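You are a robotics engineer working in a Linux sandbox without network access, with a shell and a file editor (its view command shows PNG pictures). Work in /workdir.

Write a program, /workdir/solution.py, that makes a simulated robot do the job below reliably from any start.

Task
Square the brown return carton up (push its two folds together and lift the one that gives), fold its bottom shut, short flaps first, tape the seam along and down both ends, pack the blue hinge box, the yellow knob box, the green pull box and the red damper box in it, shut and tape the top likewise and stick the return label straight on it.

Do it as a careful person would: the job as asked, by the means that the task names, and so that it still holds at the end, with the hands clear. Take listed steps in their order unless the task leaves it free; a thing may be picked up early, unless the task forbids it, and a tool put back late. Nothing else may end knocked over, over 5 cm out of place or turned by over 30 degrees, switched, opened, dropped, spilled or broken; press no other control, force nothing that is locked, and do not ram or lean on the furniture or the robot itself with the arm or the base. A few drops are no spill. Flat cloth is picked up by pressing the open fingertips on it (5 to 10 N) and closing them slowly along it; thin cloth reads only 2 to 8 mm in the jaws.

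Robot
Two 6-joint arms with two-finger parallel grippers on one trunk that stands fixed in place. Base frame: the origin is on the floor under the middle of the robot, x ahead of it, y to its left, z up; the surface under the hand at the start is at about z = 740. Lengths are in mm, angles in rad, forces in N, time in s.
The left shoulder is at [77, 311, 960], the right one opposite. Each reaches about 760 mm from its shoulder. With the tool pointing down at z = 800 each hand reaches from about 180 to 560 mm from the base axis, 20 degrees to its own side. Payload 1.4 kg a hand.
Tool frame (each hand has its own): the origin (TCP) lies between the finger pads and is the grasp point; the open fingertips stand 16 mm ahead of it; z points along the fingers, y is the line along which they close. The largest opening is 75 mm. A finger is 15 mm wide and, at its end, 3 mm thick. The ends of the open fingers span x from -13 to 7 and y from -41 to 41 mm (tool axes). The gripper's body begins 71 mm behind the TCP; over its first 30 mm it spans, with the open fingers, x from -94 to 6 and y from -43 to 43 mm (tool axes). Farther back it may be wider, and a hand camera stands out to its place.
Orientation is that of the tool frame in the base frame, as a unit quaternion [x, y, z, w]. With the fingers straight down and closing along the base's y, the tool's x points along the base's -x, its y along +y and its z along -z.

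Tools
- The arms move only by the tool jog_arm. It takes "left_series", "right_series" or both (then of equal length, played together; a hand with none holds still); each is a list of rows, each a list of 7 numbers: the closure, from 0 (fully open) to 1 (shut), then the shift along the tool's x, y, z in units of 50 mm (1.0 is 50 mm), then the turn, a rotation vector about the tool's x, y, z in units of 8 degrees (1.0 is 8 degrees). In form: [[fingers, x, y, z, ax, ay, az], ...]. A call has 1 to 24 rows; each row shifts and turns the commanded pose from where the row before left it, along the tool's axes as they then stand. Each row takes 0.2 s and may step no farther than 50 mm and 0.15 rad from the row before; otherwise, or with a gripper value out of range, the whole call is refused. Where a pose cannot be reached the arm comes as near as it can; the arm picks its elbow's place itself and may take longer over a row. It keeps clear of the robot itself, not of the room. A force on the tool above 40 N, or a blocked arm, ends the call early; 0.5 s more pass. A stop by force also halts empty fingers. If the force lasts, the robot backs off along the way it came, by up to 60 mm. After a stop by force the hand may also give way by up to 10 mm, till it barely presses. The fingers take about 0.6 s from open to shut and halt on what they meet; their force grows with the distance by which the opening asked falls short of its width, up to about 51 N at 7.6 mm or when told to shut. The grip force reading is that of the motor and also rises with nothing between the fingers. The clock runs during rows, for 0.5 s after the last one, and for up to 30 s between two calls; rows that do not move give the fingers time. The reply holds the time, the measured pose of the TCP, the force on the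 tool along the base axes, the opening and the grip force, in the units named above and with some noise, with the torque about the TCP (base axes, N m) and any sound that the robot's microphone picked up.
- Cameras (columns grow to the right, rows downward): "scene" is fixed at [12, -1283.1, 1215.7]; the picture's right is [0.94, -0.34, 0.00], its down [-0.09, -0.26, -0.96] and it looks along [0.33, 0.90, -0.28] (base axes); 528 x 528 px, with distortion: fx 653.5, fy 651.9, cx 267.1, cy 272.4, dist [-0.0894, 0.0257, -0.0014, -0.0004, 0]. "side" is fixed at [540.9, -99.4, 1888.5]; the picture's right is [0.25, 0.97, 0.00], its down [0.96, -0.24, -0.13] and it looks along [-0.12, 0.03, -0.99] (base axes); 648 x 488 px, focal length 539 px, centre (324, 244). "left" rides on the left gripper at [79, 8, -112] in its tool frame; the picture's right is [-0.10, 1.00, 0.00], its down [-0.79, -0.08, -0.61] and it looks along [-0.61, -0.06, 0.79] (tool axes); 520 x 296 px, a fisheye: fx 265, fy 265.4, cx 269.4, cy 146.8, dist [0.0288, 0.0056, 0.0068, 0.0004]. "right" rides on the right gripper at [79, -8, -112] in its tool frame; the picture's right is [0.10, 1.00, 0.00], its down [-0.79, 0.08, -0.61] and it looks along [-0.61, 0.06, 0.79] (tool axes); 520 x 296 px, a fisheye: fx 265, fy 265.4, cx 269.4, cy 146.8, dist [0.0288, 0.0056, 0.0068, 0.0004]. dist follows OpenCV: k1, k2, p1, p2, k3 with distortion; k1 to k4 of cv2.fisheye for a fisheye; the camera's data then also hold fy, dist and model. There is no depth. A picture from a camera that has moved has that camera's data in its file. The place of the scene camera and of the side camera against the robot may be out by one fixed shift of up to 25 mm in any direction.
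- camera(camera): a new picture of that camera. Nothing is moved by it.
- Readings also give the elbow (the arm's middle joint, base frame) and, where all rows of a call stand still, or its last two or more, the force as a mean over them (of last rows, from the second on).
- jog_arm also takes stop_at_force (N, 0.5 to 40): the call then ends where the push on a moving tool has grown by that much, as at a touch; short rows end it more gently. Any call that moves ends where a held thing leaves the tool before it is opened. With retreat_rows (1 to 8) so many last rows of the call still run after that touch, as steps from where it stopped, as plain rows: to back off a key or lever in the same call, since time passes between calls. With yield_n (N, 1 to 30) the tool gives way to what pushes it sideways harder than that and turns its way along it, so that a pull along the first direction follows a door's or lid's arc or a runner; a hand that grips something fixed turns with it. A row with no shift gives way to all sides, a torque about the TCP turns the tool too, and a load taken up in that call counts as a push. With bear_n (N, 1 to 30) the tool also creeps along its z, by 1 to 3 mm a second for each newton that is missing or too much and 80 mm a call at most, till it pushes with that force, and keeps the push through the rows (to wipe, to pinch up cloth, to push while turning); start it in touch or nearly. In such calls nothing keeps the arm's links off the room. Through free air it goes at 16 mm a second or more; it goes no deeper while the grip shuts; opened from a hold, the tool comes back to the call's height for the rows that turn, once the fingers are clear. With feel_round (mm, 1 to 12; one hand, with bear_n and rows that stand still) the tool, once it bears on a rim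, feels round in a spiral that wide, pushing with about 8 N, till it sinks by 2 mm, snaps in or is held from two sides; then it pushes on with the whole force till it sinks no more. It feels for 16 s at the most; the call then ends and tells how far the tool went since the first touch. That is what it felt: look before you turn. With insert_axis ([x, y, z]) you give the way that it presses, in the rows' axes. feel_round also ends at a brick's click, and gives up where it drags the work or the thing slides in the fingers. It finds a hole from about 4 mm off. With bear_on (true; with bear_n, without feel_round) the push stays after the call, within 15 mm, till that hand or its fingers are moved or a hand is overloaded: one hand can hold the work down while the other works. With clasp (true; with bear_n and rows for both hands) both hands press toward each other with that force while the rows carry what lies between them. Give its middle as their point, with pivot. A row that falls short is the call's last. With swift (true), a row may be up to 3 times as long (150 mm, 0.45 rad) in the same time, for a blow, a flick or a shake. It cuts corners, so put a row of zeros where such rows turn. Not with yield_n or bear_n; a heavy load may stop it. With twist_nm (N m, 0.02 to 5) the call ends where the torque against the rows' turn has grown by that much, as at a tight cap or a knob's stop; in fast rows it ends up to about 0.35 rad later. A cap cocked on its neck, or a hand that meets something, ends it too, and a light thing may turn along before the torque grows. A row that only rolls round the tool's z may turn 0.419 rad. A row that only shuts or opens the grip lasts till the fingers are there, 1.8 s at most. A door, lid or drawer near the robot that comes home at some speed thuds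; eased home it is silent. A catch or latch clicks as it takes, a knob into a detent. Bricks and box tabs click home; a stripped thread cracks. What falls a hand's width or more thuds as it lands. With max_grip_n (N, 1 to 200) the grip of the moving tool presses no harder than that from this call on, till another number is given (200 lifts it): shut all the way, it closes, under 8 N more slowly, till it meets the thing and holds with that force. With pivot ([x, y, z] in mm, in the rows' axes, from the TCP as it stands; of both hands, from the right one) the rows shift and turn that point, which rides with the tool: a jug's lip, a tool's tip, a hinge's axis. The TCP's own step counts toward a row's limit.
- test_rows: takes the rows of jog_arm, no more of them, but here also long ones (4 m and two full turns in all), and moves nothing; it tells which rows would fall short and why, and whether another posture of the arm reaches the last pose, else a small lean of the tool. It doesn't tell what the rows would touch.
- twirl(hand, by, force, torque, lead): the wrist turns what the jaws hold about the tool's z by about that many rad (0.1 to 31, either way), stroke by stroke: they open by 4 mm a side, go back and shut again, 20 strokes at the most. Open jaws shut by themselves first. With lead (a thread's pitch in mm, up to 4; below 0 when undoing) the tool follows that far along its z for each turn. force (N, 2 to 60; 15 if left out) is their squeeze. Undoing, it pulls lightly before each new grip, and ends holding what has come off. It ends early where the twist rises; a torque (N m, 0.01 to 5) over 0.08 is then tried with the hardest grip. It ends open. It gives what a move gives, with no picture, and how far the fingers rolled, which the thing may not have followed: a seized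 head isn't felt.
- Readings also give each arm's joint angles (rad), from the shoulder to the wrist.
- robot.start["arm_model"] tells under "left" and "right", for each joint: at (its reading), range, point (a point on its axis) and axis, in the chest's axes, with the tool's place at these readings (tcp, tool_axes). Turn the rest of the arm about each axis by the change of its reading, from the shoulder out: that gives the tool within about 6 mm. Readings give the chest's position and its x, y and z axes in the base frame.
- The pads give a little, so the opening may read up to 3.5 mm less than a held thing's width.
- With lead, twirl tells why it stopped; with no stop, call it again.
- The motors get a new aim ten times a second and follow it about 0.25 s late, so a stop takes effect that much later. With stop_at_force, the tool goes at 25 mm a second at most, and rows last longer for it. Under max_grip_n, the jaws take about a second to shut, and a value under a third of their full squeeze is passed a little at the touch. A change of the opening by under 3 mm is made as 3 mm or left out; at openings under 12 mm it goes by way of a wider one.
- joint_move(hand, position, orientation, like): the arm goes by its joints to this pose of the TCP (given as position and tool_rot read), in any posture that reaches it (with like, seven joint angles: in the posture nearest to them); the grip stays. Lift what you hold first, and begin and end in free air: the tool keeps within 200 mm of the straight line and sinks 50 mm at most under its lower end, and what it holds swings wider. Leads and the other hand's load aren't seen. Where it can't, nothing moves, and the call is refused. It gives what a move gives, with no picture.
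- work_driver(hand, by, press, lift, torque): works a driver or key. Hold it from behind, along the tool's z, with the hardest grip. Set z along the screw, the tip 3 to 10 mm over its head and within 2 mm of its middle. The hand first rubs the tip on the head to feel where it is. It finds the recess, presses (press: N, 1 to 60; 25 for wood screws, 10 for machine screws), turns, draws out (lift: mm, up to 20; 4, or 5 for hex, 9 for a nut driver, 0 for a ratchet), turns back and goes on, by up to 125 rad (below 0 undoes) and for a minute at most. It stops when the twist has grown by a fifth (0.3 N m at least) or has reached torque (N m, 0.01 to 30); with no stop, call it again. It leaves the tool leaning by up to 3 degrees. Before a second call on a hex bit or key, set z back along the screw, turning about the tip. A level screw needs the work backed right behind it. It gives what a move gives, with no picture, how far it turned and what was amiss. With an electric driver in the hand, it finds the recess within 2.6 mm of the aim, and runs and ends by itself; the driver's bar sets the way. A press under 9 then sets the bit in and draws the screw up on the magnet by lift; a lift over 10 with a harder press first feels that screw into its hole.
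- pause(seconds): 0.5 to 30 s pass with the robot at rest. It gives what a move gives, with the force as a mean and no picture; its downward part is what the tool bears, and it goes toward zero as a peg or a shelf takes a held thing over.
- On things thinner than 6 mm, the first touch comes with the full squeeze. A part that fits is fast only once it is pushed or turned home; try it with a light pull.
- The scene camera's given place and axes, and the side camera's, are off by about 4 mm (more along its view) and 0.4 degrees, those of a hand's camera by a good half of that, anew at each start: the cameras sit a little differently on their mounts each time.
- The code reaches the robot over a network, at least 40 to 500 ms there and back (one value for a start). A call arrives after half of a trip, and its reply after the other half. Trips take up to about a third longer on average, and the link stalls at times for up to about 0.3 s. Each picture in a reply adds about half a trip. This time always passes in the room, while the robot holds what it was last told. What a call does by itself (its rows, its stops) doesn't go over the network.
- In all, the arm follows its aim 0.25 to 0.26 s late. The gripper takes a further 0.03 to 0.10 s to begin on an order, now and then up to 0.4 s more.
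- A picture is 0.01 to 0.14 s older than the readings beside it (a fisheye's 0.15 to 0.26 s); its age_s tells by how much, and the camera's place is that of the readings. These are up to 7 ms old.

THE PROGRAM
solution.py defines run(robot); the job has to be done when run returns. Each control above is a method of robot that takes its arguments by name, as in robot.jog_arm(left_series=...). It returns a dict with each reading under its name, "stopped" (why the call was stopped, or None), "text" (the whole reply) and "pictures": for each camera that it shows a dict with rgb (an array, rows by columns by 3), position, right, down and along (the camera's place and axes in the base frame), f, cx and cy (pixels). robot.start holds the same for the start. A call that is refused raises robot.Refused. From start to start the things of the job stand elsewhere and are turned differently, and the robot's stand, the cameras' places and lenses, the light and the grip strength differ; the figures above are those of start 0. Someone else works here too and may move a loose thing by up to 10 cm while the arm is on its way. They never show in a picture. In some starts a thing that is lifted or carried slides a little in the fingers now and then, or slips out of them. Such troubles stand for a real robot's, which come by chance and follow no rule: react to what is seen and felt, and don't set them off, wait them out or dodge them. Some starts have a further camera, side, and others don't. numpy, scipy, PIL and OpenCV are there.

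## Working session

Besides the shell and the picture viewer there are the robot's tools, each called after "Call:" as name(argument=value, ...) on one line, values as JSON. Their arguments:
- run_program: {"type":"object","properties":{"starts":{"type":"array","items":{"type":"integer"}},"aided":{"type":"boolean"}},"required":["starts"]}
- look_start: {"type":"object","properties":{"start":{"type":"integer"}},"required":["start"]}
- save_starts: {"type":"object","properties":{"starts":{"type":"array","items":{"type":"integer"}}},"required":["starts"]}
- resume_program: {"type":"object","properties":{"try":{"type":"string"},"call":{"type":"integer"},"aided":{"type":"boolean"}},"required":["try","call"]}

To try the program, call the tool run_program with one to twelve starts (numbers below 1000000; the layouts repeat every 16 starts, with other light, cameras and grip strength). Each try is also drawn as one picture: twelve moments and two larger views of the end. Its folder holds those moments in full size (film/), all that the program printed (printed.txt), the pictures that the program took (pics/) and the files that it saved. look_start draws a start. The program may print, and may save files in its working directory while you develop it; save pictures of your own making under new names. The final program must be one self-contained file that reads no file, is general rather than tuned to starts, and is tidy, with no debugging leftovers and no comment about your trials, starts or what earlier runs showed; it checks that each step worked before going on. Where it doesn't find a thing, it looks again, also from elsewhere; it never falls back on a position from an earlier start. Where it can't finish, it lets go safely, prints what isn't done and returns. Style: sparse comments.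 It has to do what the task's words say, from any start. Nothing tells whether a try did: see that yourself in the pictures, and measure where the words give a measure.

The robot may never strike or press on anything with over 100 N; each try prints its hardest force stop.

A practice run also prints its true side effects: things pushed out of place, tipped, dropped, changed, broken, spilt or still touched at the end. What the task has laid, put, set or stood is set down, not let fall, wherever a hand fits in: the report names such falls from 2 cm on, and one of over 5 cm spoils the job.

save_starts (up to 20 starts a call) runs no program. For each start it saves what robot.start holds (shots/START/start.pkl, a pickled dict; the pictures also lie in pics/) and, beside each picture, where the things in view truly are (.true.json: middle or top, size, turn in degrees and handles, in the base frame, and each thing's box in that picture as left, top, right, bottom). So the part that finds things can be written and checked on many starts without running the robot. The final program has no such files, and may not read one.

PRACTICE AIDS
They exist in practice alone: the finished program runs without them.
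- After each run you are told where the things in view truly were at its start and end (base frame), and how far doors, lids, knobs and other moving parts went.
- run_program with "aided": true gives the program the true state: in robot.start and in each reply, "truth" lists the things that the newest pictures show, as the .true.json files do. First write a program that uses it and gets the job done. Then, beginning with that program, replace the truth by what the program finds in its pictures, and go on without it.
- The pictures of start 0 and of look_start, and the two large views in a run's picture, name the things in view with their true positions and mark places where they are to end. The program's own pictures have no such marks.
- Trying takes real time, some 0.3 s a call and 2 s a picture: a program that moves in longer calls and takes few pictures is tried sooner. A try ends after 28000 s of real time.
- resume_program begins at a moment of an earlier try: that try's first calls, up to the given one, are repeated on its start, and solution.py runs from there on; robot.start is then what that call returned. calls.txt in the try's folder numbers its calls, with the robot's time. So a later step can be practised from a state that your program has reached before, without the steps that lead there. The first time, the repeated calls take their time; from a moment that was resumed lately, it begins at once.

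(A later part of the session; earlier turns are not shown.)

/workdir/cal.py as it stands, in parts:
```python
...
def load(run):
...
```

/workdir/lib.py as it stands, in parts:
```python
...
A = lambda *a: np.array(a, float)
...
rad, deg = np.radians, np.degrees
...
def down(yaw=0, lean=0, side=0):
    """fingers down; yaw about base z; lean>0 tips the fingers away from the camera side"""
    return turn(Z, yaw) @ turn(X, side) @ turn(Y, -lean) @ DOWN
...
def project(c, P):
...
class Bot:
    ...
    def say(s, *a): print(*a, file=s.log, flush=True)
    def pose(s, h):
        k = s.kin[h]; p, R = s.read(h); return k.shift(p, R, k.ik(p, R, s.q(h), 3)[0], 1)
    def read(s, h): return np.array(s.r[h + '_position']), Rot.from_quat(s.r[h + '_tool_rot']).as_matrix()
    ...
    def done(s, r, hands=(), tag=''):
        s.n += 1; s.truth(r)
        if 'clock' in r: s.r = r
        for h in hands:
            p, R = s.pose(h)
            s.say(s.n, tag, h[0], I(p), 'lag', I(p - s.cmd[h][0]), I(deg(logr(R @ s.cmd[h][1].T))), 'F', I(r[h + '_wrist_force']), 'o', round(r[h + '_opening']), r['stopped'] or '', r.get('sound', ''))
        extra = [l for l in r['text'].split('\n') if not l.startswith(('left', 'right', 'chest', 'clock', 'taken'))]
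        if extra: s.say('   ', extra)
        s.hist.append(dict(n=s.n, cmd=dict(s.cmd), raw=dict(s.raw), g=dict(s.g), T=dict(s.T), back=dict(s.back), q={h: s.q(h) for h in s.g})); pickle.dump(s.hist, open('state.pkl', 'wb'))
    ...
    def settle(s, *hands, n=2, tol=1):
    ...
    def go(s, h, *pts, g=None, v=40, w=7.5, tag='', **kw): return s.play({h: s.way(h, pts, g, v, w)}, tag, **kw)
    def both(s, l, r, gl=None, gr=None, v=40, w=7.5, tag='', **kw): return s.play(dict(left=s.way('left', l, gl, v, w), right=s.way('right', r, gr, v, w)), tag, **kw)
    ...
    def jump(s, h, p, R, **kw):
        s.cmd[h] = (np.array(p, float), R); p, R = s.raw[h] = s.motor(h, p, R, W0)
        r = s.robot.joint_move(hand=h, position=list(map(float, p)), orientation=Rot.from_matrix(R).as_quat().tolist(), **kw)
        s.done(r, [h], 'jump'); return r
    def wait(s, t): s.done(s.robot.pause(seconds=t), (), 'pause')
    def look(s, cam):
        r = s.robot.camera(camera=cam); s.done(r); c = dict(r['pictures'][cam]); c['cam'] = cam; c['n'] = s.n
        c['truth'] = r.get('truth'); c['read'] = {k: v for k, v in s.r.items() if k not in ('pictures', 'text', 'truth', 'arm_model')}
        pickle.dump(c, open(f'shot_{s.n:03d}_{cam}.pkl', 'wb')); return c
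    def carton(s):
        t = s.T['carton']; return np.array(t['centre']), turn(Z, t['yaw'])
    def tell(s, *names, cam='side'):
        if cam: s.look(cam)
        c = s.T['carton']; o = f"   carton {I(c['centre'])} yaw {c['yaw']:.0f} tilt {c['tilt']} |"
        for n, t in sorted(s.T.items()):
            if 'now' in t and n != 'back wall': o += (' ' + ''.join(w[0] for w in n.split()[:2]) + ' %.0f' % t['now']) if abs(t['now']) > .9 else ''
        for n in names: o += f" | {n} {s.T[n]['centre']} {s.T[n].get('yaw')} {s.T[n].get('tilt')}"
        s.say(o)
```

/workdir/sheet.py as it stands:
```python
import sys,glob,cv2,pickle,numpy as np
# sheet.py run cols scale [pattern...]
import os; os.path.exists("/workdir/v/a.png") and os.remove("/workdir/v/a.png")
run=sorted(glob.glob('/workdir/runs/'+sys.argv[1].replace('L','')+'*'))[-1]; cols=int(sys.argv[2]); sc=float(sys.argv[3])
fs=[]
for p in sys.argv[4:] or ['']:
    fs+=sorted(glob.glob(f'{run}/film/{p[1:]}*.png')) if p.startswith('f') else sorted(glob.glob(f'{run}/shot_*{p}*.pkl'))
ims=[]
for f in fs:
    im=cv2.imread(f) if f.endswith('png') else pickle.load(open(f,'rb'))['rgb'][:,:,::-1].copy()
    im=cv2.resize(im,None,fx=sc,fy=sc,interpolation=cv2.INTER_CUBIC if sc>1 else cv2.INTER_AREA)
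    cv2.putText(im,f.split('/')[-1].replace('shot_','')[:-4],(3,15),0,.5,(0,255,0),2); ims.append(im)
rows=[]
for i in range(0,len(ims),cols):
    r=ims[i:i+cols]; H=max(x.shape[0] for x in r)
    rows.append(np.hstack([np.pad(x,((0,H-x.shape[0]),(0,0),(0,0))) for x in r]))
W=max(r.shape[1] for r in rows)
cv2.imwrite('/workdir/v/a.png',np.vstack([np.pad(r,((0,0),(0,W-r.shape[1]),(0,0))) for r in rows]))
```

```bash
cd /workdir; python3 - <<'E'
s=open('lib.py').read()
s=s.replace("""        extra = [l for l in r['text'].split('\\n') if not l.startswith(('left', 'right', 'chest', 'clock', 'taken'))]""","""        STD = [h + '_' + k for h in ('left', 'right') for k in ('position', 'tool_rot', 'wrist_force', 'torque', 'opening', 'gripper_force', 'joint angles', 'elbow')] + ['stopped', 'clock', 'chest position', 'chest axes', 'text', 'pictures', 'truth', 'sound']
        extra = [f'{k[:28]}: {str(v)[:150]}' for k, v in r.items() if k not in STD and 'allow a turn' not in k and 'taken' not in k]""")
open('lib.py','w').write(s)
E
cat > lay.py <<'E'
from lib import *
os.path.exists('v/a.png') and os.remove('v/a.png')
ims=[]; sc=.3
for st in range(16):
    c=pickle.load(open(f'shots/{st}/start.pkl','rb'))['pictures']['side']
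    v,u=np.mgrid[0:int(800*sc),0:int(1300*sc)]
    P=np.c_[(900-v/sc).ravel(),(650-u/sc).ravel(),np.full(u.size,745)]
    m=project(c,P).astype('f4').reshape(*u.shape,2)
    im=cv2.remap(c['rgb'][:,:,::-1].copy(),m[...,0],m[...,1],cv2.INTER_AREA)
    px=lambda x,y:(int((650-y)*sc),int((900-x)*sc))
    for y in (300,-300): cv2.circle(im,px(60,y),int(490*sc),(0,255,0),1)
    cv2.putText(im,str(st),(3,15),0,.5,(0,0,255),2); ims.append(im)
cv2.imwrite('v/a.png',np.vstack([np.hstack(ims[i:i+4]) for i in range(0,16,4)]))
E
python3 lay.py
```

```text
(no output)
```

View /workdir/v/a.png

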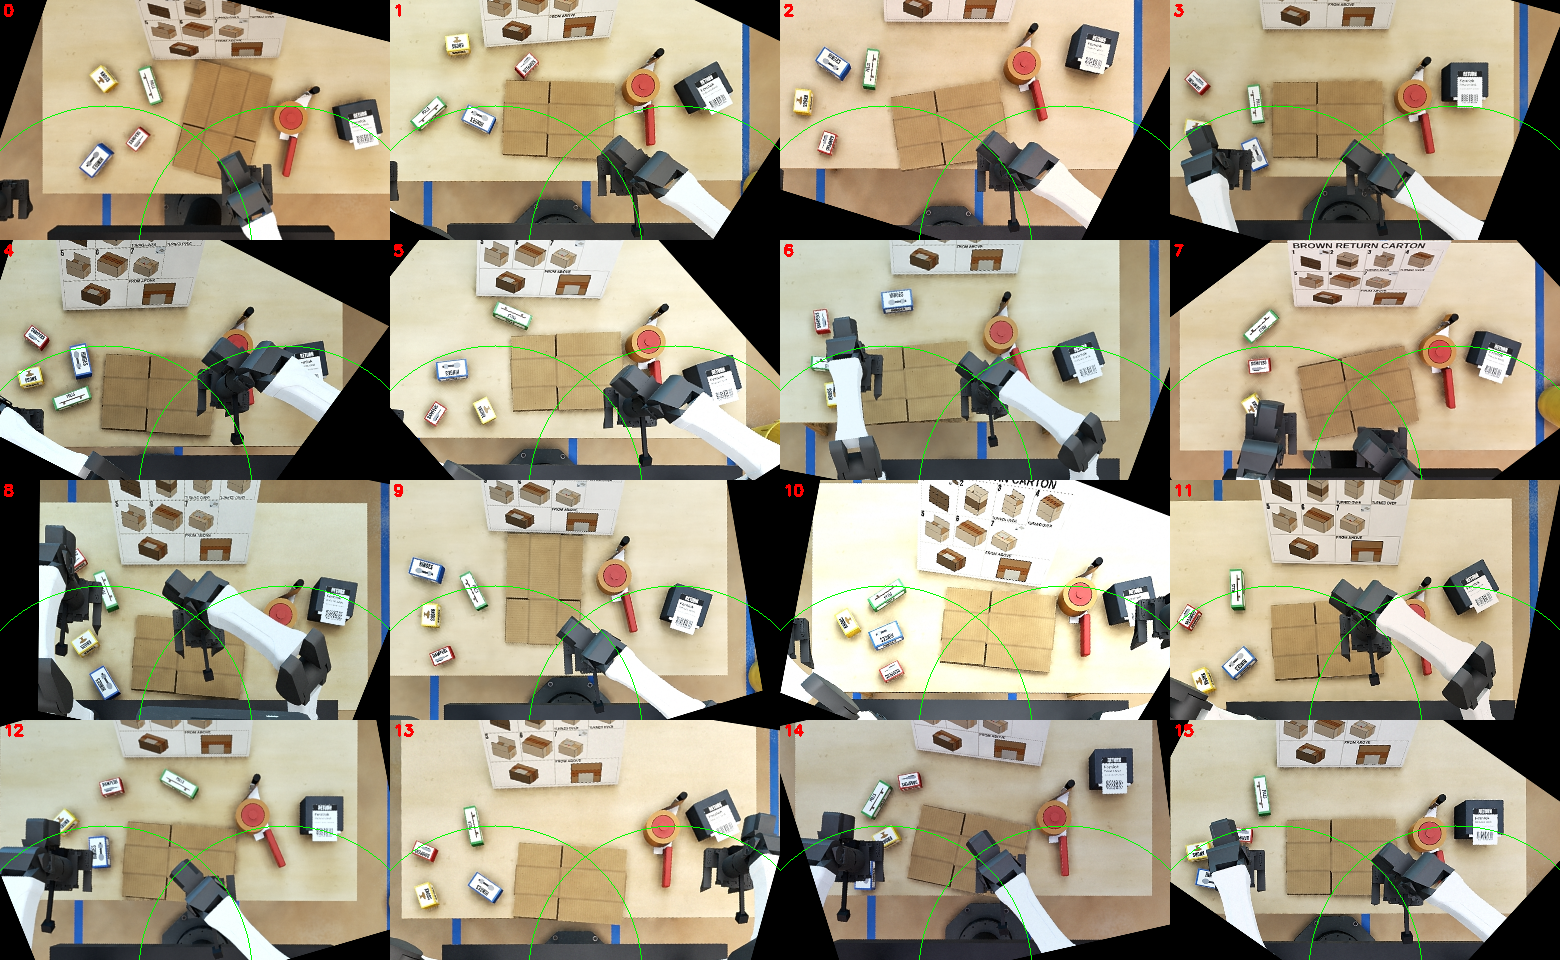

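```bash
cd /workdir; cat > solution.py <<'E'
import sys; sys.path.insert(0,'/workdir')
from lib import *
def run(robot):
    b=Bot(robot,cal=12); b.jump('left',A(300,250,900),down(-60)); b.jump('right',A(330,-180,880),down(0)); b.tell()
    c,C=b.carton(); c[2]=740; yaw=b.T['carton']['yaw']
    W=lambda x,y,z:c+C@A(x,y,z)
    tip=lambda p,R,F=(0,0,0):(p-R@A(-3,0,14),R,C@A(*F))
    one=lambda p,R,F=(0,0,0):(p-R@A(-3,-39,16),R,C@A(*F))
    RL,RR=down(yaw,0,40),down(yaw+90,0,22)
    b.go('left',one(W(25,-136,60),RL),one(W(25,-136,12),RL))
    b.go('right',tip(W(280,-100,30),RR),tip(W(280,-100,8),RR),g=1)
    b.go('left',one(W(25,-136,0),RL,(0,0,-2)),v=3); b.look('left')
    z0=(b.pose('left')[0]+RL@A(-3,-39,16))[2]-740; b.say('z0',z0)
    b.go('left',one(W(25,-136,z0+6),RL),v=3); b.settle('left'); b.look('left')
    b.go('left',one(W(25,-116,z0+6),RL),v=3); b.tell(); b.look('left')
    b.go('left',one(W(25,-116,z0+3),RL,(0,0,-10)),v=3); b.tell(); b.look('left')
    c,C=b.carton(); c[2]=740
    b.go('right',tip(W(263,-100,0),RR,(-5,0,-1)),v=5); b.tell()
    for z in (10,25,45):
        b.go('right',tip(W(260-z*z/300,-100,z),RR,(-6,0,2)),v=5); b.tell()
    b.look('left')
E
python3 dry.py 12
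```

```text
dry ok
```

Call:
run_program(starts=[12], aided=true)

```text
start 12: the program ran to its end; ended at 29 s after 26 calls; force stops 0; side effects: return carton left bottom is still touched; return carton right bottom is still touched; return carton front bottom is still touched; picture: runs/015_start12/film.png
truly, at the start (base frame, mm): brown return carton middle [430.0, 133.0, 742.0], turned -94.0 degrees; blue hinge box middle [457.0, 318.0, 759.0], turned 5.0 degrees; brown return carton inside top [386.0, 137.0, 818.0], turned -94.0 degrees; yellow knob box middle [555.0, 435.0, 759.0], turned 135.0 degrees; green pull box middle [685.0, 58.0, 755.0], turned -119.0 degrees; red damper box middle [673.0, 280.0, 754.0], turned -76.0 degrees; return label middle [547.0, -405.0, 815.0], turned -90.0 degrees; brown return carton back bottom flap middle [330.0, -9.0, 751.0], turned to 0.0 degrees (shut 90.0, open 0.0); brown return carton back wall middle [418.0, -16.0, 751.0], turned to 178.0 degrees (shut 90.0, open 0.0); brown return carton left bottom flap middle [348.0, 175.0, 748.0], turned to 0.0 degrees (shut 90.0, open 0.0); brown return carton left wall middle [433.0, 168.0, 748.0], turned to 2.0 degrees (shut 90.0, open 0.0); brown return carton front bottom flap middle [341.0, 140.0, 742.0], turned to 0.0 degrees (shut 90.0, open 0.0); brown return carton back top flap middle [507.0, -23.0, 751.0], turned to 0.0 degrees (shut 90.0, open 0.0); brown return carton left top flap middle [517.0, 162.0, 748.0], turned to 0.0 degrees (shut 90.0, open 0.0); brown return carton front top flap middle [519.0, 126.0, 742.0], turned to 0.0 degrees (shut 90.0, open 0.0); red tape gun middle [545.0, -205.0, 769.0], turned 24.0 degrees
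truly, at the end (base frame, mm): brown return carton middle [437.0, 133.0, 742.0], turned -95.0 degrees; blue hinge box middle [457.0, 318.0, 759.0], turned 5.0 degrees; brown return carton inside top [393.0, 137.0, 818.0], turned -95.0 degrees; yellow knob box middle [555.0, 435.0, 759.0], turned 135.0 degrees; green pull box middle [685.0, 58.0, 755.0], turned -119.0 degrees; red damper box middle [673.0, 280.0, 754.0], turned -76.0 degrees; return label middle [547.0, -405.0, 815.0], turned -90.0 degrees; brown return carton front bottom flap middle [349.0, 141.0, 742.0], turned to -0.0 degrees (shut 90.0, open 0.0); brown return carton left bottom flap middle [356.0, 180.0, 769.0], turned to -0.0 degrees (shut 90.0, open 0.0); brown return carton right bottom flap middle [336.0, -40.0, 767.0], turned to 2.2 degrees (shut 90.0, open 0.0); brown return carton back bottom flap middle [336.0, -1.0, 793.0], turned to -1.1 degrees (shut 90.0, open 0.0); brown return carton left wall middle [441.0, 172.0, 769.0], turned to 18.3 degrees (shut 90.0, open 0.0); brown return carton back wall middle [424.0, -9.0, 793.0], turned to 161.7 degrees (shut 90.0, open 0.0); brown return carton front top flap middle [526.0, 125.0, 742.0], turned to 0.0 degrees (shut 90.0, open 0.0); brown return carton left top flap middle [525.0, 165.0, 769.0], turned to 0.0 degrees (shut 90.0, open 0.0); brown return carton back top flap middle [513.0, -17.0, 793.0], turned to 0.0 degrees (shut 90.0, open 0.0)
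truly, parts that move: brown return carton back bottom flap turns from 90 (shut) to 0 (open) degrees: 0 at the start, -1.1 to 0.5 on the way, -1.1 at the end; brown return carton back wall turns from 90 (shut) to 0 (open) degrees: 178 at the start, 161.7 to 178 on the way, 161.7 at the end; brown return carton left bottom flap turns from 90 (shut) to 0 (open) degrees: 0 at the start, -0.1 to 0 on the way, -0 at the end; brown return carton left wall turns from 90 (shut) to 0 (open) degrees: 2 at the start, 2 to 18.3 on the way, 18.3 at the end; brown return carton front bottom flap turns from 90 (shut) to 0 (open) degrees: 0 at the start, 0 to 0 on the way, -0 at the end; brown return carton back top flap turns from 90 (shut) to 0 (open) degrees: 0 at the start, 0 to 0 on the way, 0 at the end; brown return carton left top flap turns from 90 (shut) to 0 (open) degrees: 0 at the start, 0 to 0 on the way, 0 at the end; brown return carton front top flap turns from 90 (shut) to 0 (open) degrees: 0 at the start, 0 to 0 on the way, 0 at the end
```

```bash
cd /workdir; ./ll; python3 sheet.py L 3 .9 left f11
```

```text
1 jump l [301 249 899] lag [1 -1 -1] [0 0 0] F [2 -1 1] o 75 
2 jump r [331 -180 878] lag [1 0 -2] [0 0 0] F [2 1 0] o 75 
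 carton [419 133 742] yaw -94 tilt 0 | lw 2
4 l [300 120 789] lag [-1 1 0] [0 0 0] F [-1 0 1] o 75 
5 r [298 -145 761] lag [2 0 0] [0 0 0] F [0 0 1] o 0 
6 l [298 124 773] lag [-4 5 -5] [1 1 0] F [0 0 0] o 75 
z0 -4.518445536738227
8 l [298 124 774] lag [-4 5 -5] [1 1 0] F [1 0 -2] o 75 
9 settle l [302 120 780] lag [1 1 1] [0 0 0] F [0 0 0] o 75 
10 settle l [301 118 779] lag [0 -2 1] [0 0 0] F [-1 2 1] o 75 
12 l [321 117 779] lag [-1 0 0] [0 0 0] F [-1 1 1] o 75 
 carton [426 131 742] yaw -95 tilt 0 | lw 2
15 l [319 116 776] lag [-2 -2 0] [0 1 -1] F [-3 0 12] o 74 
 carton [426 131 742] yaw -95 tilt 0 | lw 2
18 r [303 -126 755] lag [3 1 2] [1 0 0] F [-2 -6 1] o 0 
 carton [426 131 742] yaw -95 tilt 0 | lw 2
20 r [304 -124 764] lag [3 0 1] [0 0 -1] F [0 -8 -1] o 0 
 carton [426 133 742] yaw -95 tilt 0 | lw 5
22 r [304 -122 778] lag [4 0 0] [0 0 -1] F [-1 -6 -1] o 0 
 carton [426 133 742] yaw -95 tilt 0 | lw 11
24 r [305 -117 798] lag [4 1 0] [0 -1 -1] F [-1 -6 -2] o 0 
 carton [426 133 742] yaw -95 tilt 0 | bb -1 lw 18
```

View /workdir/v/a.png

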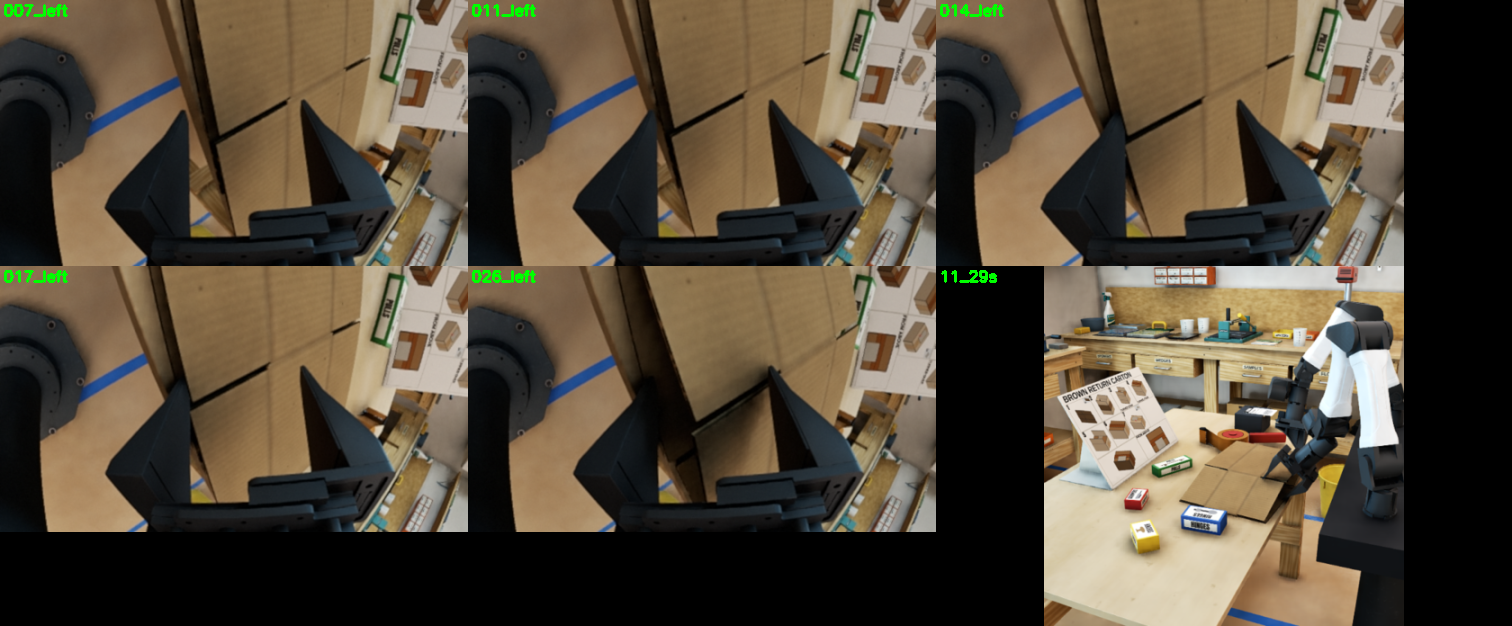

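```bash
cd /workdir
cat > solution.py <<'E'
import sys; sys.path.insert(0,'/workdir')
from lib import *
def run(robot):
    b=Bot(robot,('015_start12',24),cal=12); b.tell()
    c,C=b.carton(); c[2]=740; yaw=b.T['carton']['yaw']
    W=lambda x,y,z:c+C@A(x,y,z)
    tip=lambda p,R,F=(0,0,0):(p-R@A(-3,0,14),R,C@A(*F))
    one=lambda p,R,F=(0,0,0):(p-R@A(-3,-39,16),R,C@A(*F))
    RL,RR=down(yaw,0,40),down(yaw+90,0,22)
    b.go('right',tip(W(250,-100,45),RR),tip(W(275,-100,45),RR),v=5); b.tell(); b.wait(2); b.tell()
    b.go('right',tip(W(275,-100,5),RR),tip(W(250,-100,5),RR),tip(W(240,-100,45),RR),v=5); b.tell()
    b.go('left',one(W(25,-125,6),RL),one(W(25,-140,15),RL),v=5); b.tell()
    b.go('left',one(W(25,-150,60),RL),one(W(-130,-150,60),RL)); b.tell()
E
python3 dry.py 12
```

```text
dry ok
```

Call:
resume_program(try="015_start12", call=24, aided=true)

```text
start 12: the program ran to its end; ended at 47 s after 11 calls; force stops 0; side effects: none; picture: runs/016_start12/film.png
truly, at the start (base frame, mm): brown return carton middle [430.0, 133.0, 742.0], turned -94.0 degrees; blue hinge box middle [457.0, 318.0, 759.0], turned 5.0 degrees; brown return carton inside top [386.0, 137.0, 818.0], turned -94.0 degrees; yellow knob box middle [555.0, 435.0, 759.0], turned 135.0 degrees; green pull box middle [685.0, 58.0, 755.0], turned -119.0 degrees; red damper box middle [673.0, 280.0, 754.0], turned -76.0 degrees; return label middle [547.0, -405.0, 815.0], turned -90.0 degrees; brown return carton back bottom flap middle [330.0, -9.0, 751.0], turned to 0.0 degrees (shut 90.0, open 0.0); brown return carton back wall middle [418.0, -16.0, 751.0], turned to 178.0 degrees (shut 90.0, open 0.0); brown return carton left bottom flap middle [348.0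, 175.0, 748.0], turned to 0.0 degrees (shut 90.0, open 0.0); brown return carton left wall middle [433.0, 168.0, 748.0], turned to 2.0 degrees (shut 90.0, open 0.0); brown return carton front bottom flap middle [341.0, 140.0, 742.0], turned to 0.0 degrees (shut 90.0, open 0.0); brown return carton back top flap middle [507.0, -23.0, 751.0], turned to 0.0 degrees (shut 90.0, open 0.0); brown return carton left top flap middle [517.0, 162.0, 748.0], turned to 0.0 degrees (shut 90.0, open 0.0); brown return carton front top flap middle [519.0, 126.0, 742.0], turned to 0.0 degrees (shut 90.0, open 0.0); red tape gun middle [545.0, -205.0, 769.0], turned 24.0 degrees
truly, at the end (base frame, mm): brown return carton middle [436.0, 139.0, 742.0], turned -96.0 degrees; blue hinge box middle [457.0, 318.0, 759.0], turned 5.0 degrees; brown return carton inside top [392.0, 144.0, 819.0], turned -96.0 degrees; yellow knob box middle [555.0, 435.0, 759.0], turned 135.0 degrees; green pull box middle [685.0, 58.0, 755.0], turned -119.0 degrees; red damper box middle [673.0, 280.0, 754.0], turned -76.0 degrees; return label middle [547.0, -405.0, 815.0], turned -90.0 degrees; brown return carton right bottom flap middle [333.0, -36.0, 746.0], turned to 1.2 degrees (shut 90.0, open 0.0); brown return carton back bottom flap middle [333.0, -1.0, 753.0], turned to -1.2 degrees (shut 90.0, open 0.0); brown return carton left bottom flap middle [355.0, 183.0, 749.0], turned to -0.1 degrees (shut 90.0, open 0.0); brown return carton back wall middle [421.0, -10.0, 752.0], turned to 177.7 degrees (shut 90.0, open 0.0); brown return carton front bottom flap middle [348.0, 148.0, 742.0], turned to -0.2 degrees (shut 90.0, open 0.0); brown return carton left wall middle [440.0, 174.0, 749.0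], turned to 2.3 degrees (shut 90.0, open 0.0); brown return carton back top flap middle [509.0, -19.0, 752.0], turned to 0.0 degrees (shut 90.0, open 0.0); brown return carton left top flap middle [524.0, 166.0, 749.0], turned to 0.0 degrees (shut 90.0, open 0.0); red tape gun middle [545.0, -205.0, 769.0], turned 24.0 degrees
truly, parts that move: brown return carton back bottom flap turns from 90 (shut) to 0 (open) degrees: 0 at the start, -1.2 to 0.5 on the way, -1.2 at the end; brown return carton back wall turns from 90 (shut) to 0 (open) degrees: 178 at the start, 161.7 to 178 on the way, 177.7 at the end; brown return carton left bottom flap turns from 90 (shut) to 0 (open) degrees: 0 at the start, -0.1 to 0 on the way, -0.1 at the end; brown return carton left wall turns from 90 (shut) to 0 (open) degrees: 2 at the start, 2 to 18.3 on the way, 2.3 at the end; brown return carton front bottom flap turns from 90 (shut) to 0 (open) degrees: 0 at the start, -0.2 to 0 on the way, -0.2 at the end; brown return carton back top flap turns from 90 (shut) to 0 (open) degrees: 0 at the start, 0 to 0 on the way, 0 at the end; brown return carton left top flap turns from 90 (shut) to 0 (open) degrees: 0 at the start, 0 to 0 on the way, 0 at the end; brown return carton front top flap turns from 90 (shut) to 0 (open) degrees: 0 at the start, 0 to 0.1 on the way, 0.1 at the end
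```

```bash
cd /workdir; ./ll
```

```text
 carton [426 133 742] yaw -95 tilt 0 | bb -1 lw 18
26 r [297 -138 796] lag [-2 0 -2] [0 0 0] F [0 1 -1] o 0 
 carton [426 133 742] yaw -95 tilt 0 | bb -1 lw 2
 ['left_mean force: [-3.03, 0.74, 14.28]', 'right_mean force: [0.86, 0.57, -0.83]']
 carton [426 133 742] yaw -95 tilt 0 | bb -1 lw 2
30 r [301 -119 789] lag [-1 -16 -9] [-4 0 -1] F [0 -4 -2] o 0 
 carton [426 133 742] yaw -95 tilt 0 | bb -1 lw 14
32 l [303 123 790] lag [-1 1 -2] [0 0 0] F [1 -1 -2] o 75 
 carton [425 139 742] yaw -96 tilt 0 | bb -1 lw 2
34 l [308 277 837] lag [1 1 -1] [0 0 0] F [1 -2 0] o 75 
 carton [425 139 742] yaw -96 tilt 0 | bb -1 lw 2
```

```bash
cd /workdir; python3 - <<'E'
s=open('lib.py').read()
s=s.replace("and 'taken' not in k]","and 'taken' not in k and 'mean force' not in k]")
open('lib.py','w').write(s)
E
cat > solution.py <<'E'
import sys; sys.path.insert(0,'/workdir')
from lib import *
def run(robot):
    b=Bot(robot,('015_start12',2),cal=12); b.tell()
    c,C=b.carton(); c[2]=740; yaw=b.T['carton']['yaw']
    W=lambda x,y,z:c+C@A(x,y,z)
    tip=lambda p,R,F=(0,0,0):(p-R@A(-3,0,14),R,C@A(*F))
    RL,RR=down(yaw,0,32),down(yaw+90,0,22)
    b.both([tip(W(25,-140,60),RL),tip(W(25,-140,11),RL)],[tip(W(280,-60,30),RR),tip(W(280,-60,8),RR)],gl=1,gr=1)
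    b.go('left',tip(W(25,-125,9),RL),tip(W(25,-112,4),RL),v=3); b.tell(); b.look('left')
    b.go('left',tip(W(25,-112,4),RL,(0,0,-10)),v=3); b.tell(); b.look('left')
    c,C=b.carton(); c[2]=740
    b.go('right',tip(W(263,-60,0),RR,(-4,0,-1)),v=5); b.tell()
    def arc(t,f=3):
        a=rad(t); return tip(W(110+150*np.cos(a)+3,-60,max(0,150*np.sin(a)-12*min(1,t/40))),RR,(-f,0,1))
    t0=0
    for t in (15,30,50,70,90,105):
        b.go('right',*[arc(u,4-min(3,u/20)) for u in np.linspace(t0,t,5)[1:]],v=8); b.tell(); t0=t
    b.go('right',tip(W(110,-60,138),RR),tip(W(150,-60,138),RR),v=8); b.tell(); b.wait(3); b.tell()
    b.look('left')
E
python3 dry.py 12
```

```text
dry ok
```

Call:
resume_program(try="015_start12", call=2, aided=true)

```text
start 12: the program ran to its end; ended at 41 s after 27 calls; force stops 0; side effects: return carton front bottom is still touched; picture: runs/017_start12/film.png
truly, at the start (base frame, mm): brown return carton middle [430.0, 133.0, 742.0], turned -94.0 degrees; blue hinge box middle [457.0, 318.0, 759.0], turned 5.0 degrees; brown return carton inside top [386.0, 137.0, 818.0], turned -94.0 degrees; yellow knob box middle [555.0, 435.0, 759.0], turned 135.0 degrees; green pull box middle [685.0, 58.0, 755.0], turned -119.0 degrees; red damper box middle [673.0, 280.0, 754.0], turned -76.0 degrees; return label middle [547.0, -405.0, 815.0], turned -90.0 degrees; brown return carton back bottom flap middle [330.0, -9.0, 751.0], turned to 0.0 degrees (shut 90.0, open 0.0); brown return carton back wall middle [418.0, -16.0, 751.0], turned to 178.0 degrees (shut 90.0, open 0.0); brown return carton left bottom flap middle [348.0, 175.0, 748.0], turned to 0.0 degrees (shut 90.0, open 0.0); brown return carton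 left wall middle [433.0, 168.0, 748.0], turned to 2.0 degrees (shut 90.0, open 0.0); brown return carton front bottom flap middle [341.0, 140.0, 742.0], turned to 0.0 degrees (shut 90.0, open 0.0); brown return carton back top flap middle [507.0, -23.0, 751.0], turned to 0.0 degrees (shut 90.0, open 0.0); brown return carton left top flap middle [517.0, 162.0, 748.0], turned to 0.0 degrees (shut 90.0, open 0.0); brown return carton front top flap middle [519.0, 126.0, 742.0], turned to 0.0 degrees (shut 90.0, open 0.0); red tape gun middle [545.0, -205.0, 769.0], turned 24.0 degrees
truly, at the end (base frame, mm): brown return carton middle [444.0, 132.0, 742.0], turned -97.0 degrees; blue hinge box middle [457.0, 318.0, 759.0], turned 5.0 degrees; brown return carton inside top [399.0, 137.0, 819.0], turned -97.0 degrees; yellow knob box middle [555.0, 435.0, 759.0], turned 135.0 degrees; green pull box middle [685.0, 58.0, 755.0], turned -119.0 degrees; red damper box middle [673.0, 280.0, 754.0], turned -76.0 degrees; return label middle [547.0, -405.0, 815.0], turned -90.0 degrees; brown return carton front bottom flap middle [355.0, 142.0, 742.0], turned to -0.2 degrees (shut 90.0, open 0.0); brown return carton left bottom flap middle [363.0, 176.0, 748.0], turned to 0.4 degrees (shut 90.0, open 0.0); brown return carton back bottom flap middle [338.0, -7.0, 751.0], turned to 0.7 degrees (shut 90.0, open 0.0); brown return carton left wall middle [448.0, 166.0, 748.0], turned to 2.0 degrees (shut 90.0, open 0.0); brown return carton back wall middle [426.0, -17.0, 751.0], turned to 178.0 degrees (shut 90.0, open 0.0); brown return carton back top flap middle [515.0, -28.0, 751.0], turned to 0.0 degrees (shut 90.0, open 0.0); brown return carton front top flap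 middle [532.0, 121.0, 742.0], turned to 0.1 degrees (shut 90.0, open 0.0); brown return carton left top flap middle [532.0, 157.0, 748.0], turned to 0.0 degrees (shut 90.0, open 0.0); red tape gun middle [545.0, -205.0, 769.0], turned 24.0 degrees
truly, parts that move: brown return carton back bottom flap turns from 90 (shut) to 0 (open) degrees: 0 at the start, 0 to 0.7 on the way, 0.7 at the end; brown return carton back wall turns from 90 (shut) to 0 (open) degrees: 178 at the start, 178 to 178 on the way, 178 at the end; brown return carton left bottom flap turns from 90 (shut) to 0 (open) degrees: 0 at the start, 0 to 0.4 on the way, 0.4 at the end; brown return carton left wall turns from 90 (shut) to 0 (open) degrees: 2 at the start, 2 to 2 on the way, 2 at the end; brown return carton front bottom flap turns from 90 (shut) to 0 (open) degrees: 0 at the start, -0.2 to 0 on the way, -0.2 at the end; brown return carton back top flap turns from 90 (shut) to 0 (open) degrees: 0 at the start, 0 to 0 on the way, 0 at the end; brown return carton left top flap turns from 90 (shut) to 0 (open) degrees: 0 at the start, 0 to 0 on the way, 0 at the end; brown return carton front top flap turns from 90 (shut) to 0 (open) degrees: 0 at the start, 0 to 0.1 on the way, 0.1 at the end
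```

```bash
cd /workdir; ./ll; python3 sheet.py L 3 .8 left f09 f10 f11
```

```text
 carton [419 133 742] yaw -94 tilt 0 | lw 2
4 l [270 122 763] lag [-1 1 0] [0 0 0] F [0 0 2] o 0 
4 r [338 -148 761] lag [2 -1 0] [0 0 0] F [-1 0 0] o 0 
5 l [296 120 756] lag [-2 1 0] [0 0 0] F [-2 2 0] o 0 
 carton [432 130 742] yaw -97 tilt 0 | lw 2
8 l [295 119 753] lag [-3 0 -3] [0 1 0] F [-2 1 10] o 0 
 carton [432 130 742] yaw -97 tilt 0 | lw 2
11 r [340 -130 757] lag [3 -1 4] [0 0 -1] F [-1 -8 6] o 0 
 carton [432 131 742] yaw -97 tilt 0 | lw 2
13 r [344 -114 791] lag [6 10 4] [2 -1 0] F [0 0 -1] o 0 
 carton [432 132 742] yaw -97 tilt 0 | lw 2
15 r [343 -99 822] lag [4 9 3] [3 -1 0] F [0 -1 0] o 0 
 carton [432 132 742] yaw -97 tilt 0 | lw 2
17 r [346 -69 859] lag [2 7 4] [2 0 0] F [0 0 -1] o 0 
 carton [432 132 742] yaw -97 tilt 0 | lw 2
19 r [352 -26 887] lag [3 5 5] [2 -1 0] F [-2 -2 -1] o 0 
 carton [432 132 742] yaw -97 tilt 0 | lw 2
21 r [356 26 898] lag [1 5 7] [2 -1 0] F [-2 -1 0] o 0 
 carton [432 132 742] yaw -97 tilt 0 | lw 2
23 r [362 65 894] lag [2 6 8] [2 -1 0] F [-1 0 0] o 0 
 carton [433 132 742] yaw -97 tilt 0 | lw 2
25 r [350 -17 887] lag [-1 0 -4] [0 0 0] F [2 1 1] o 0 
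 carton [433 132 742] yaw -97 tilt 0 | lw 2
 carton [433 132 742] yaw -97 tilt 0 | lw 2
```

View /workdir/v/a.png

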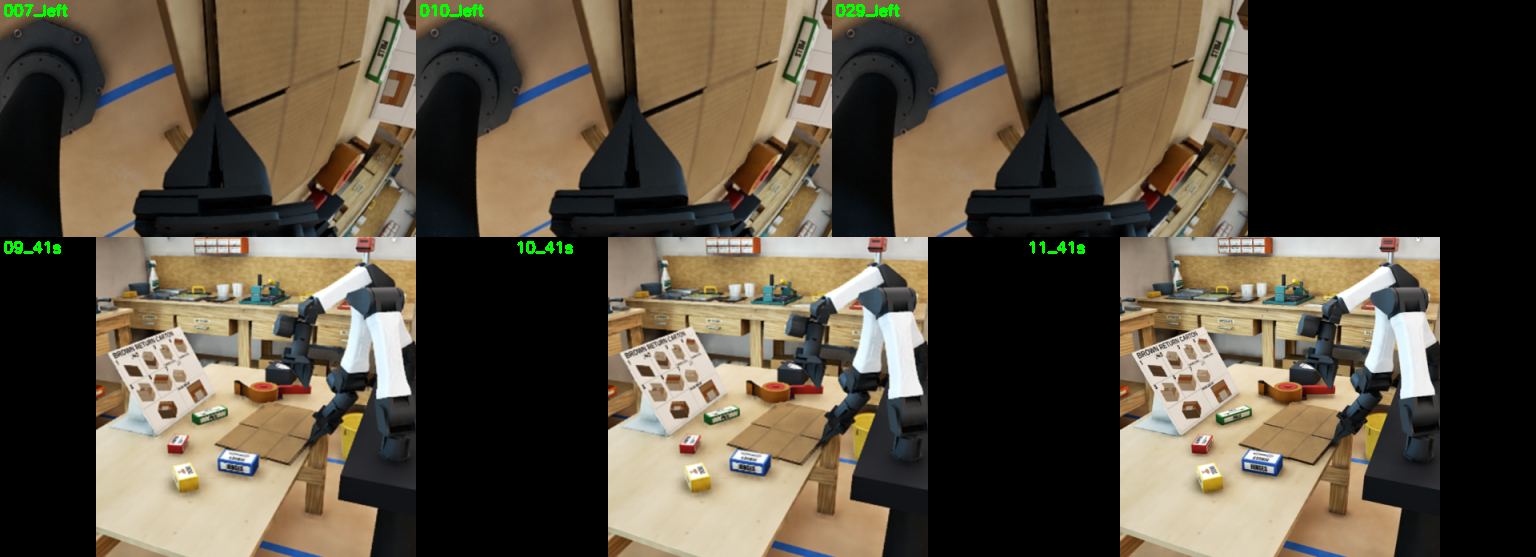

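```bash
cd /workdir; cat > solution.py <<'E'
import sys; sys.path.insert(0,'/workdir')
from lib import *
def run(robot):
    b=Bot(robot,('017_start12',8),cal=12); b.tell()
    c,C=b.carton(); c[2]=740; yaw=b.T['carton']['yaw']
    W=lambda x,y,z:c+C@A(x,y,z)
    one=lambda p,R,F=(0,0,0):(p-R@A(-3,-39,16),R,C@A(*F))
    RR=down(yaw+90,0,42); y=-90
    b.go('right',one(W(280,y,50),RR),g=0); b.go('right',one(W(275,y,10),RR)); b.go('right',one(W(275,y,0),RR,(0,0,-1)),v=4)
    b.go('right',one(W(252,y,0),RR,(-1,0,-1)),v=4); b.tell(); b.look('right')
    def arc(t):
        a=rad(t); r=150-10-12*min(1,t/50); return one(W(110+r*np.cos(a)+3*np.sin(a),y,r*np.sin(a)),RR,(-1.5,0,1*np.cos(a)))
    t0=0
    for t in (15,30,50,70,90,105):
        b.go('right',*[arc(u) for u in np.linspace(t0,t,5)[1:]],v=8); b.tell(); t0=t
    b.look('right')
    b.go('right',one(W(110,y,128),RR),one(W(130,y,135),RR),v=8); b.tell(); b.wait(3); b.tell()
    b.look('left')
E
python3 dry.py 12
```

```text
dry ok
```

Call:
resume_program(try="017_start12", call=8, aided=true)

```text
start 12: the program ran to its end; ended at 45 s after 25 calls; force stops 0; side effects: return carton front bottom is still touched; picture: runs/018_start12/film.png
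truly, at the start (base frame, mm): brown return carton middle [430.0, 133.0, 742.0], turned -94.0 degrees; blue hinge box middle [457.0, 318.0, 759.0], turned 5.0 degrees; brown return carton inside top [386.0, 137.0, 818.0], turned -94.0 degrees; yellow knob box middle [555.0, 435.0, 759.0], turned 135.0 degrees; green pull box middle [685.0, 58.0, 755.0], turned -119.0 degrees; red damper box middle [673.0, 280.0, 754.0], turned -76.0 degrees; return label middle [547.0, -405.0, 815.0], turned -90.0 degrees; brown return carton back bottom flap middle [330.0, -9.0, 751.0], turned to 0.0 degrees (shut 90.0, open 0.0); brown return carton back wall middle [418.0, -16.0, 751.0], turned to 178.0 degrees (shut 90.0, open 0.0); brown return carton left bottom flap middle [348.0, 175.0, 748.0], turned to 0.0 degrees (shut 90.0, open 0.0); brown return carton left wall middle [433.0, 168.0, 748.0], turned to 2.0 degrees (shut 90.0, open 0.0); brown return carton front bottom flap middle [341.0, 140.0, 742.0], turned to 0.0 degrees (shut 90.0, open 0.0); brown return carton back top flap middle [507.0, -23.0, 751.0], turned to 0.0 degrees (shut 90.0, open 0.0); brown return carton left top flap middle [517.0, 162.0, 748.0], turned to 0.0 degrees (shut 90.0, open 0.0); brown return carton front top flap middle [519.0, 126.0, 742.0], turned to 0.0 degrees (shut 90.0, open 0.0); red tape gun middle [545.0, -205.0, 769.0], turned 24.0 degrees
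truly, at the end (base frame, mm): brown return carton middle [445.0, 132.0, 742.0], turned -96.0 degrees; blue hinge box middle [457.0, 318.0, 759.0], turned 5.0 degrees; brown return carton inside top [400.0, 137.0, 819.0], turned -96.0 degrees; yellow knob box middle [555.0, 435.0, 759.0], turned 135.0 degrees; green pull box middle [685.0, 58.0, 755.0], turned -119.0 degrees; red damper box middle [673.0, 280.0, 754.0], turned -76.0 degrees; return label middle [547.0, -405.0, 815.0], turned -90.0 degrees; brown return carton front bottom flap middle [356.0, 142.0, 742.0], turned to -0.2 degrees (shut 90.0, open 0.0); brown return carton left bottom flap middle [364.0, 177.0, 748.0], turned to 0.4 degrees (shut 90.0, open 0.0); brown return carton back bottom flap middle [340.0, -7.0, 751.0], turned to 0.7 degrees (shut 90.0, open 0.0); brown return carton left wall middle [448.0, 167.0, 748.0], turned to 2.0 degrees (shut 90.0, open 0.0); brown return carton back wall middle [428.0, -17.0, 751.0], turned to 178.0 degrees (shut 90.0, open 0.0); brown return carton front top flap middle [533.0, 123.0, 742.0], turned to 0.1 degrees (shut 90.0, open 0.0); brown return carton left top flap middle [533.0, 158.0, 748.0], turned to 0.0 degrees (shut 90.0, open 0.0); brown return carton back top flap middle [516.0, -26.0, 751.0], turned to 0.0 degrees (shut 90.0, open 0.0); red tape gun middle [545.0, -205.0, 769.0], turned 24.0 degrees
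truly, parts that move: brown return carton back bottom flap turns from 90 (shut) to 0 (open) degrees: 0 at the start, 0 to 0.7 on the way, 0.7 at the end; brown return carton back wall turns from 90 (shut) to 0 (open) degrees: 178 at the start, 178 to 178 on the way, 178 at the end; brown return carton left bottom flap turns from 90 (shut) to 0 (open) degrees: 0 at the start, 0 to 0.4 on the way, 0.4 at the end; brown return carton left wall turns from 90 (shut) to 0 (open) degrees: 2 at the start, 2 to 2 on the way, 2 at the end; brown return carton front bottom flap turns from 90 (shut) to 0 (open) degrees: 0 at the start, -0.2 to 0 on the way, -0.2 at the end; brown return carton back top flap turns from 90 (shut) to 0 (open) degrees: 0 at the start, 0 to 0 on the way, 0 at the end; brown return carton left top flap turns from 90 (shut) to 0 (open) degrees: 0 at the start, 0 to 0 on the way, 0 at the end; brown return carton front top flap turns from 90 (shut) to 0 (open) degrees: 0 at the start, 0 to 0.1 on the way, 0.1 at the end
```

```bash
cd /workdir; ./ll; python3 sheet.py L 3 .7 right left f11
```

```text
 carton [432 130 742] yaw -97 tilt 0 | lw 2
10 r [307 -118 827] lag [-1 0 -1] [-1 0 0] F [0 0 -1] o 75 
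11 r [308 -113 789] lag [-1 0 1] [0 0 0] F [1 0 1] o 75 
12 r [305 -114 776] lag [-4 0 -2] [0 1 0] F [0 0 0] o 75 
13 r [311 -97 776] lag [0 -6 -2] [-1 1 -1] F [-1 -6 5] o 75 
 carton [433 130 742] yaw -97 tilt 0 | lw 2
16 r [318 -79 815] lag [5 3 2] [0 -1 0] F [0 0 0] o 75 
 carton [434 132 742] yaw -96 tilt 0 | lw 2 rw 2
18 r [316 -61 848] lag [2 4 3] [1 -1 0] F [0 0 -1] o 75 
 carton [434 132 742] yaw -96 tilt 0 | lw 2 rw 2
20 r [319 -29 879] lag [1 5 3] [1 -1 0] F [1 -1 0] o 75 
 carton [434 132 742] yaw -96 tilt 0 | lw 2 rw 2
22 r [324 9 903] lag [1 5 5] [1 -1 0] F [-1 -1 0] o 75 
 carton [434 132 742] yaw -96 tilt 0 | lw 2 rw 2
24 r [329 52 910] lag [1 4 4] [1 -1 0] F [-1 -2 0] o 75 
 carton [434 132 742] yaw -96 tilt 0 | lw 2 rw 2
26 r [333 84 905] lag [1 4 3] [1 -1 0] F [-1 -1 0] o 75 
 carton [434 132 742] yaw -96 tilt 0 | lw 2 rw 2
29 r [326 31 909] lag [-1 0 -4] [0 0 0] F [1 1 1] o 75 
 carton [434 132 742] yaw -96 tilt 0 | lw 2 rw 2
 carton [434 132 742] yaw -96 tilt 0 | lw 2 rw 2
```

View /workdir/v/a.png

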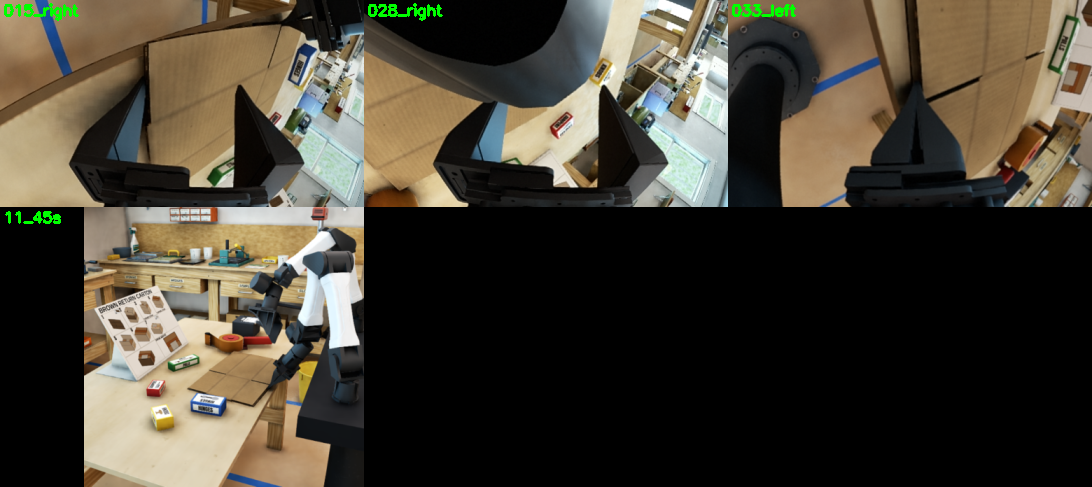

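```bash
cd /workdir; cat > solution.py <<'E'
import sys; sys.path.insert(0,'/workdir')
from lib import *
def run(robot):
    b=Bot(robot,('018_start12',13),cal=12); b.tell()
    c,C=b.carton(); c[2]=740; yaw=b.T['carton']['yaw']
    W=lambda x,y,z:c+C@A(x,y,z)
    one=lambda p,R,F=(0,0,0):(p-R@A(-3,-39,16),R,C@A(*F))
    RR=down(yaw+90,0,42); y=-90
    for z in (3,6,9,12,16,22):
        b.go('right',one(W(252,y,z),RR,(-1,0,0)),v=3); b.tell('right wall',cam='right'); b.look('left')
E
python3 dry.py 12
```

```text
Traceback (most recent call last):
  File "/workdir/dry.py", line 34, in <module>
    runpy.run_path('/workdir/solution.py')['run'](Mock())
    ~~~~~~~~~~~~~~~~~~~~~~~~~~~~~~~~~~~~~~~~~~~~~^^^^^^^^
  File "/workdir/solution.py", line 10, in run
    b.go('right',one(W(252,y,z),RR,(-1,0,0)),v=3); b.tell('right wall',cam='right'); b.look('left')
                                                   ~~~~~~^^^^^^^^^^^^^^^^^^^^^^^^^^
  File "/workdir/lib.py", line 176, in tell
    for n in names: o += f" | {n} {s.T[n]['centre']} {s.T[n].get('yaw')} {s.T[n].get('tilt')}"
                                   ~~~^^^
KeyError: 'right wall'
```

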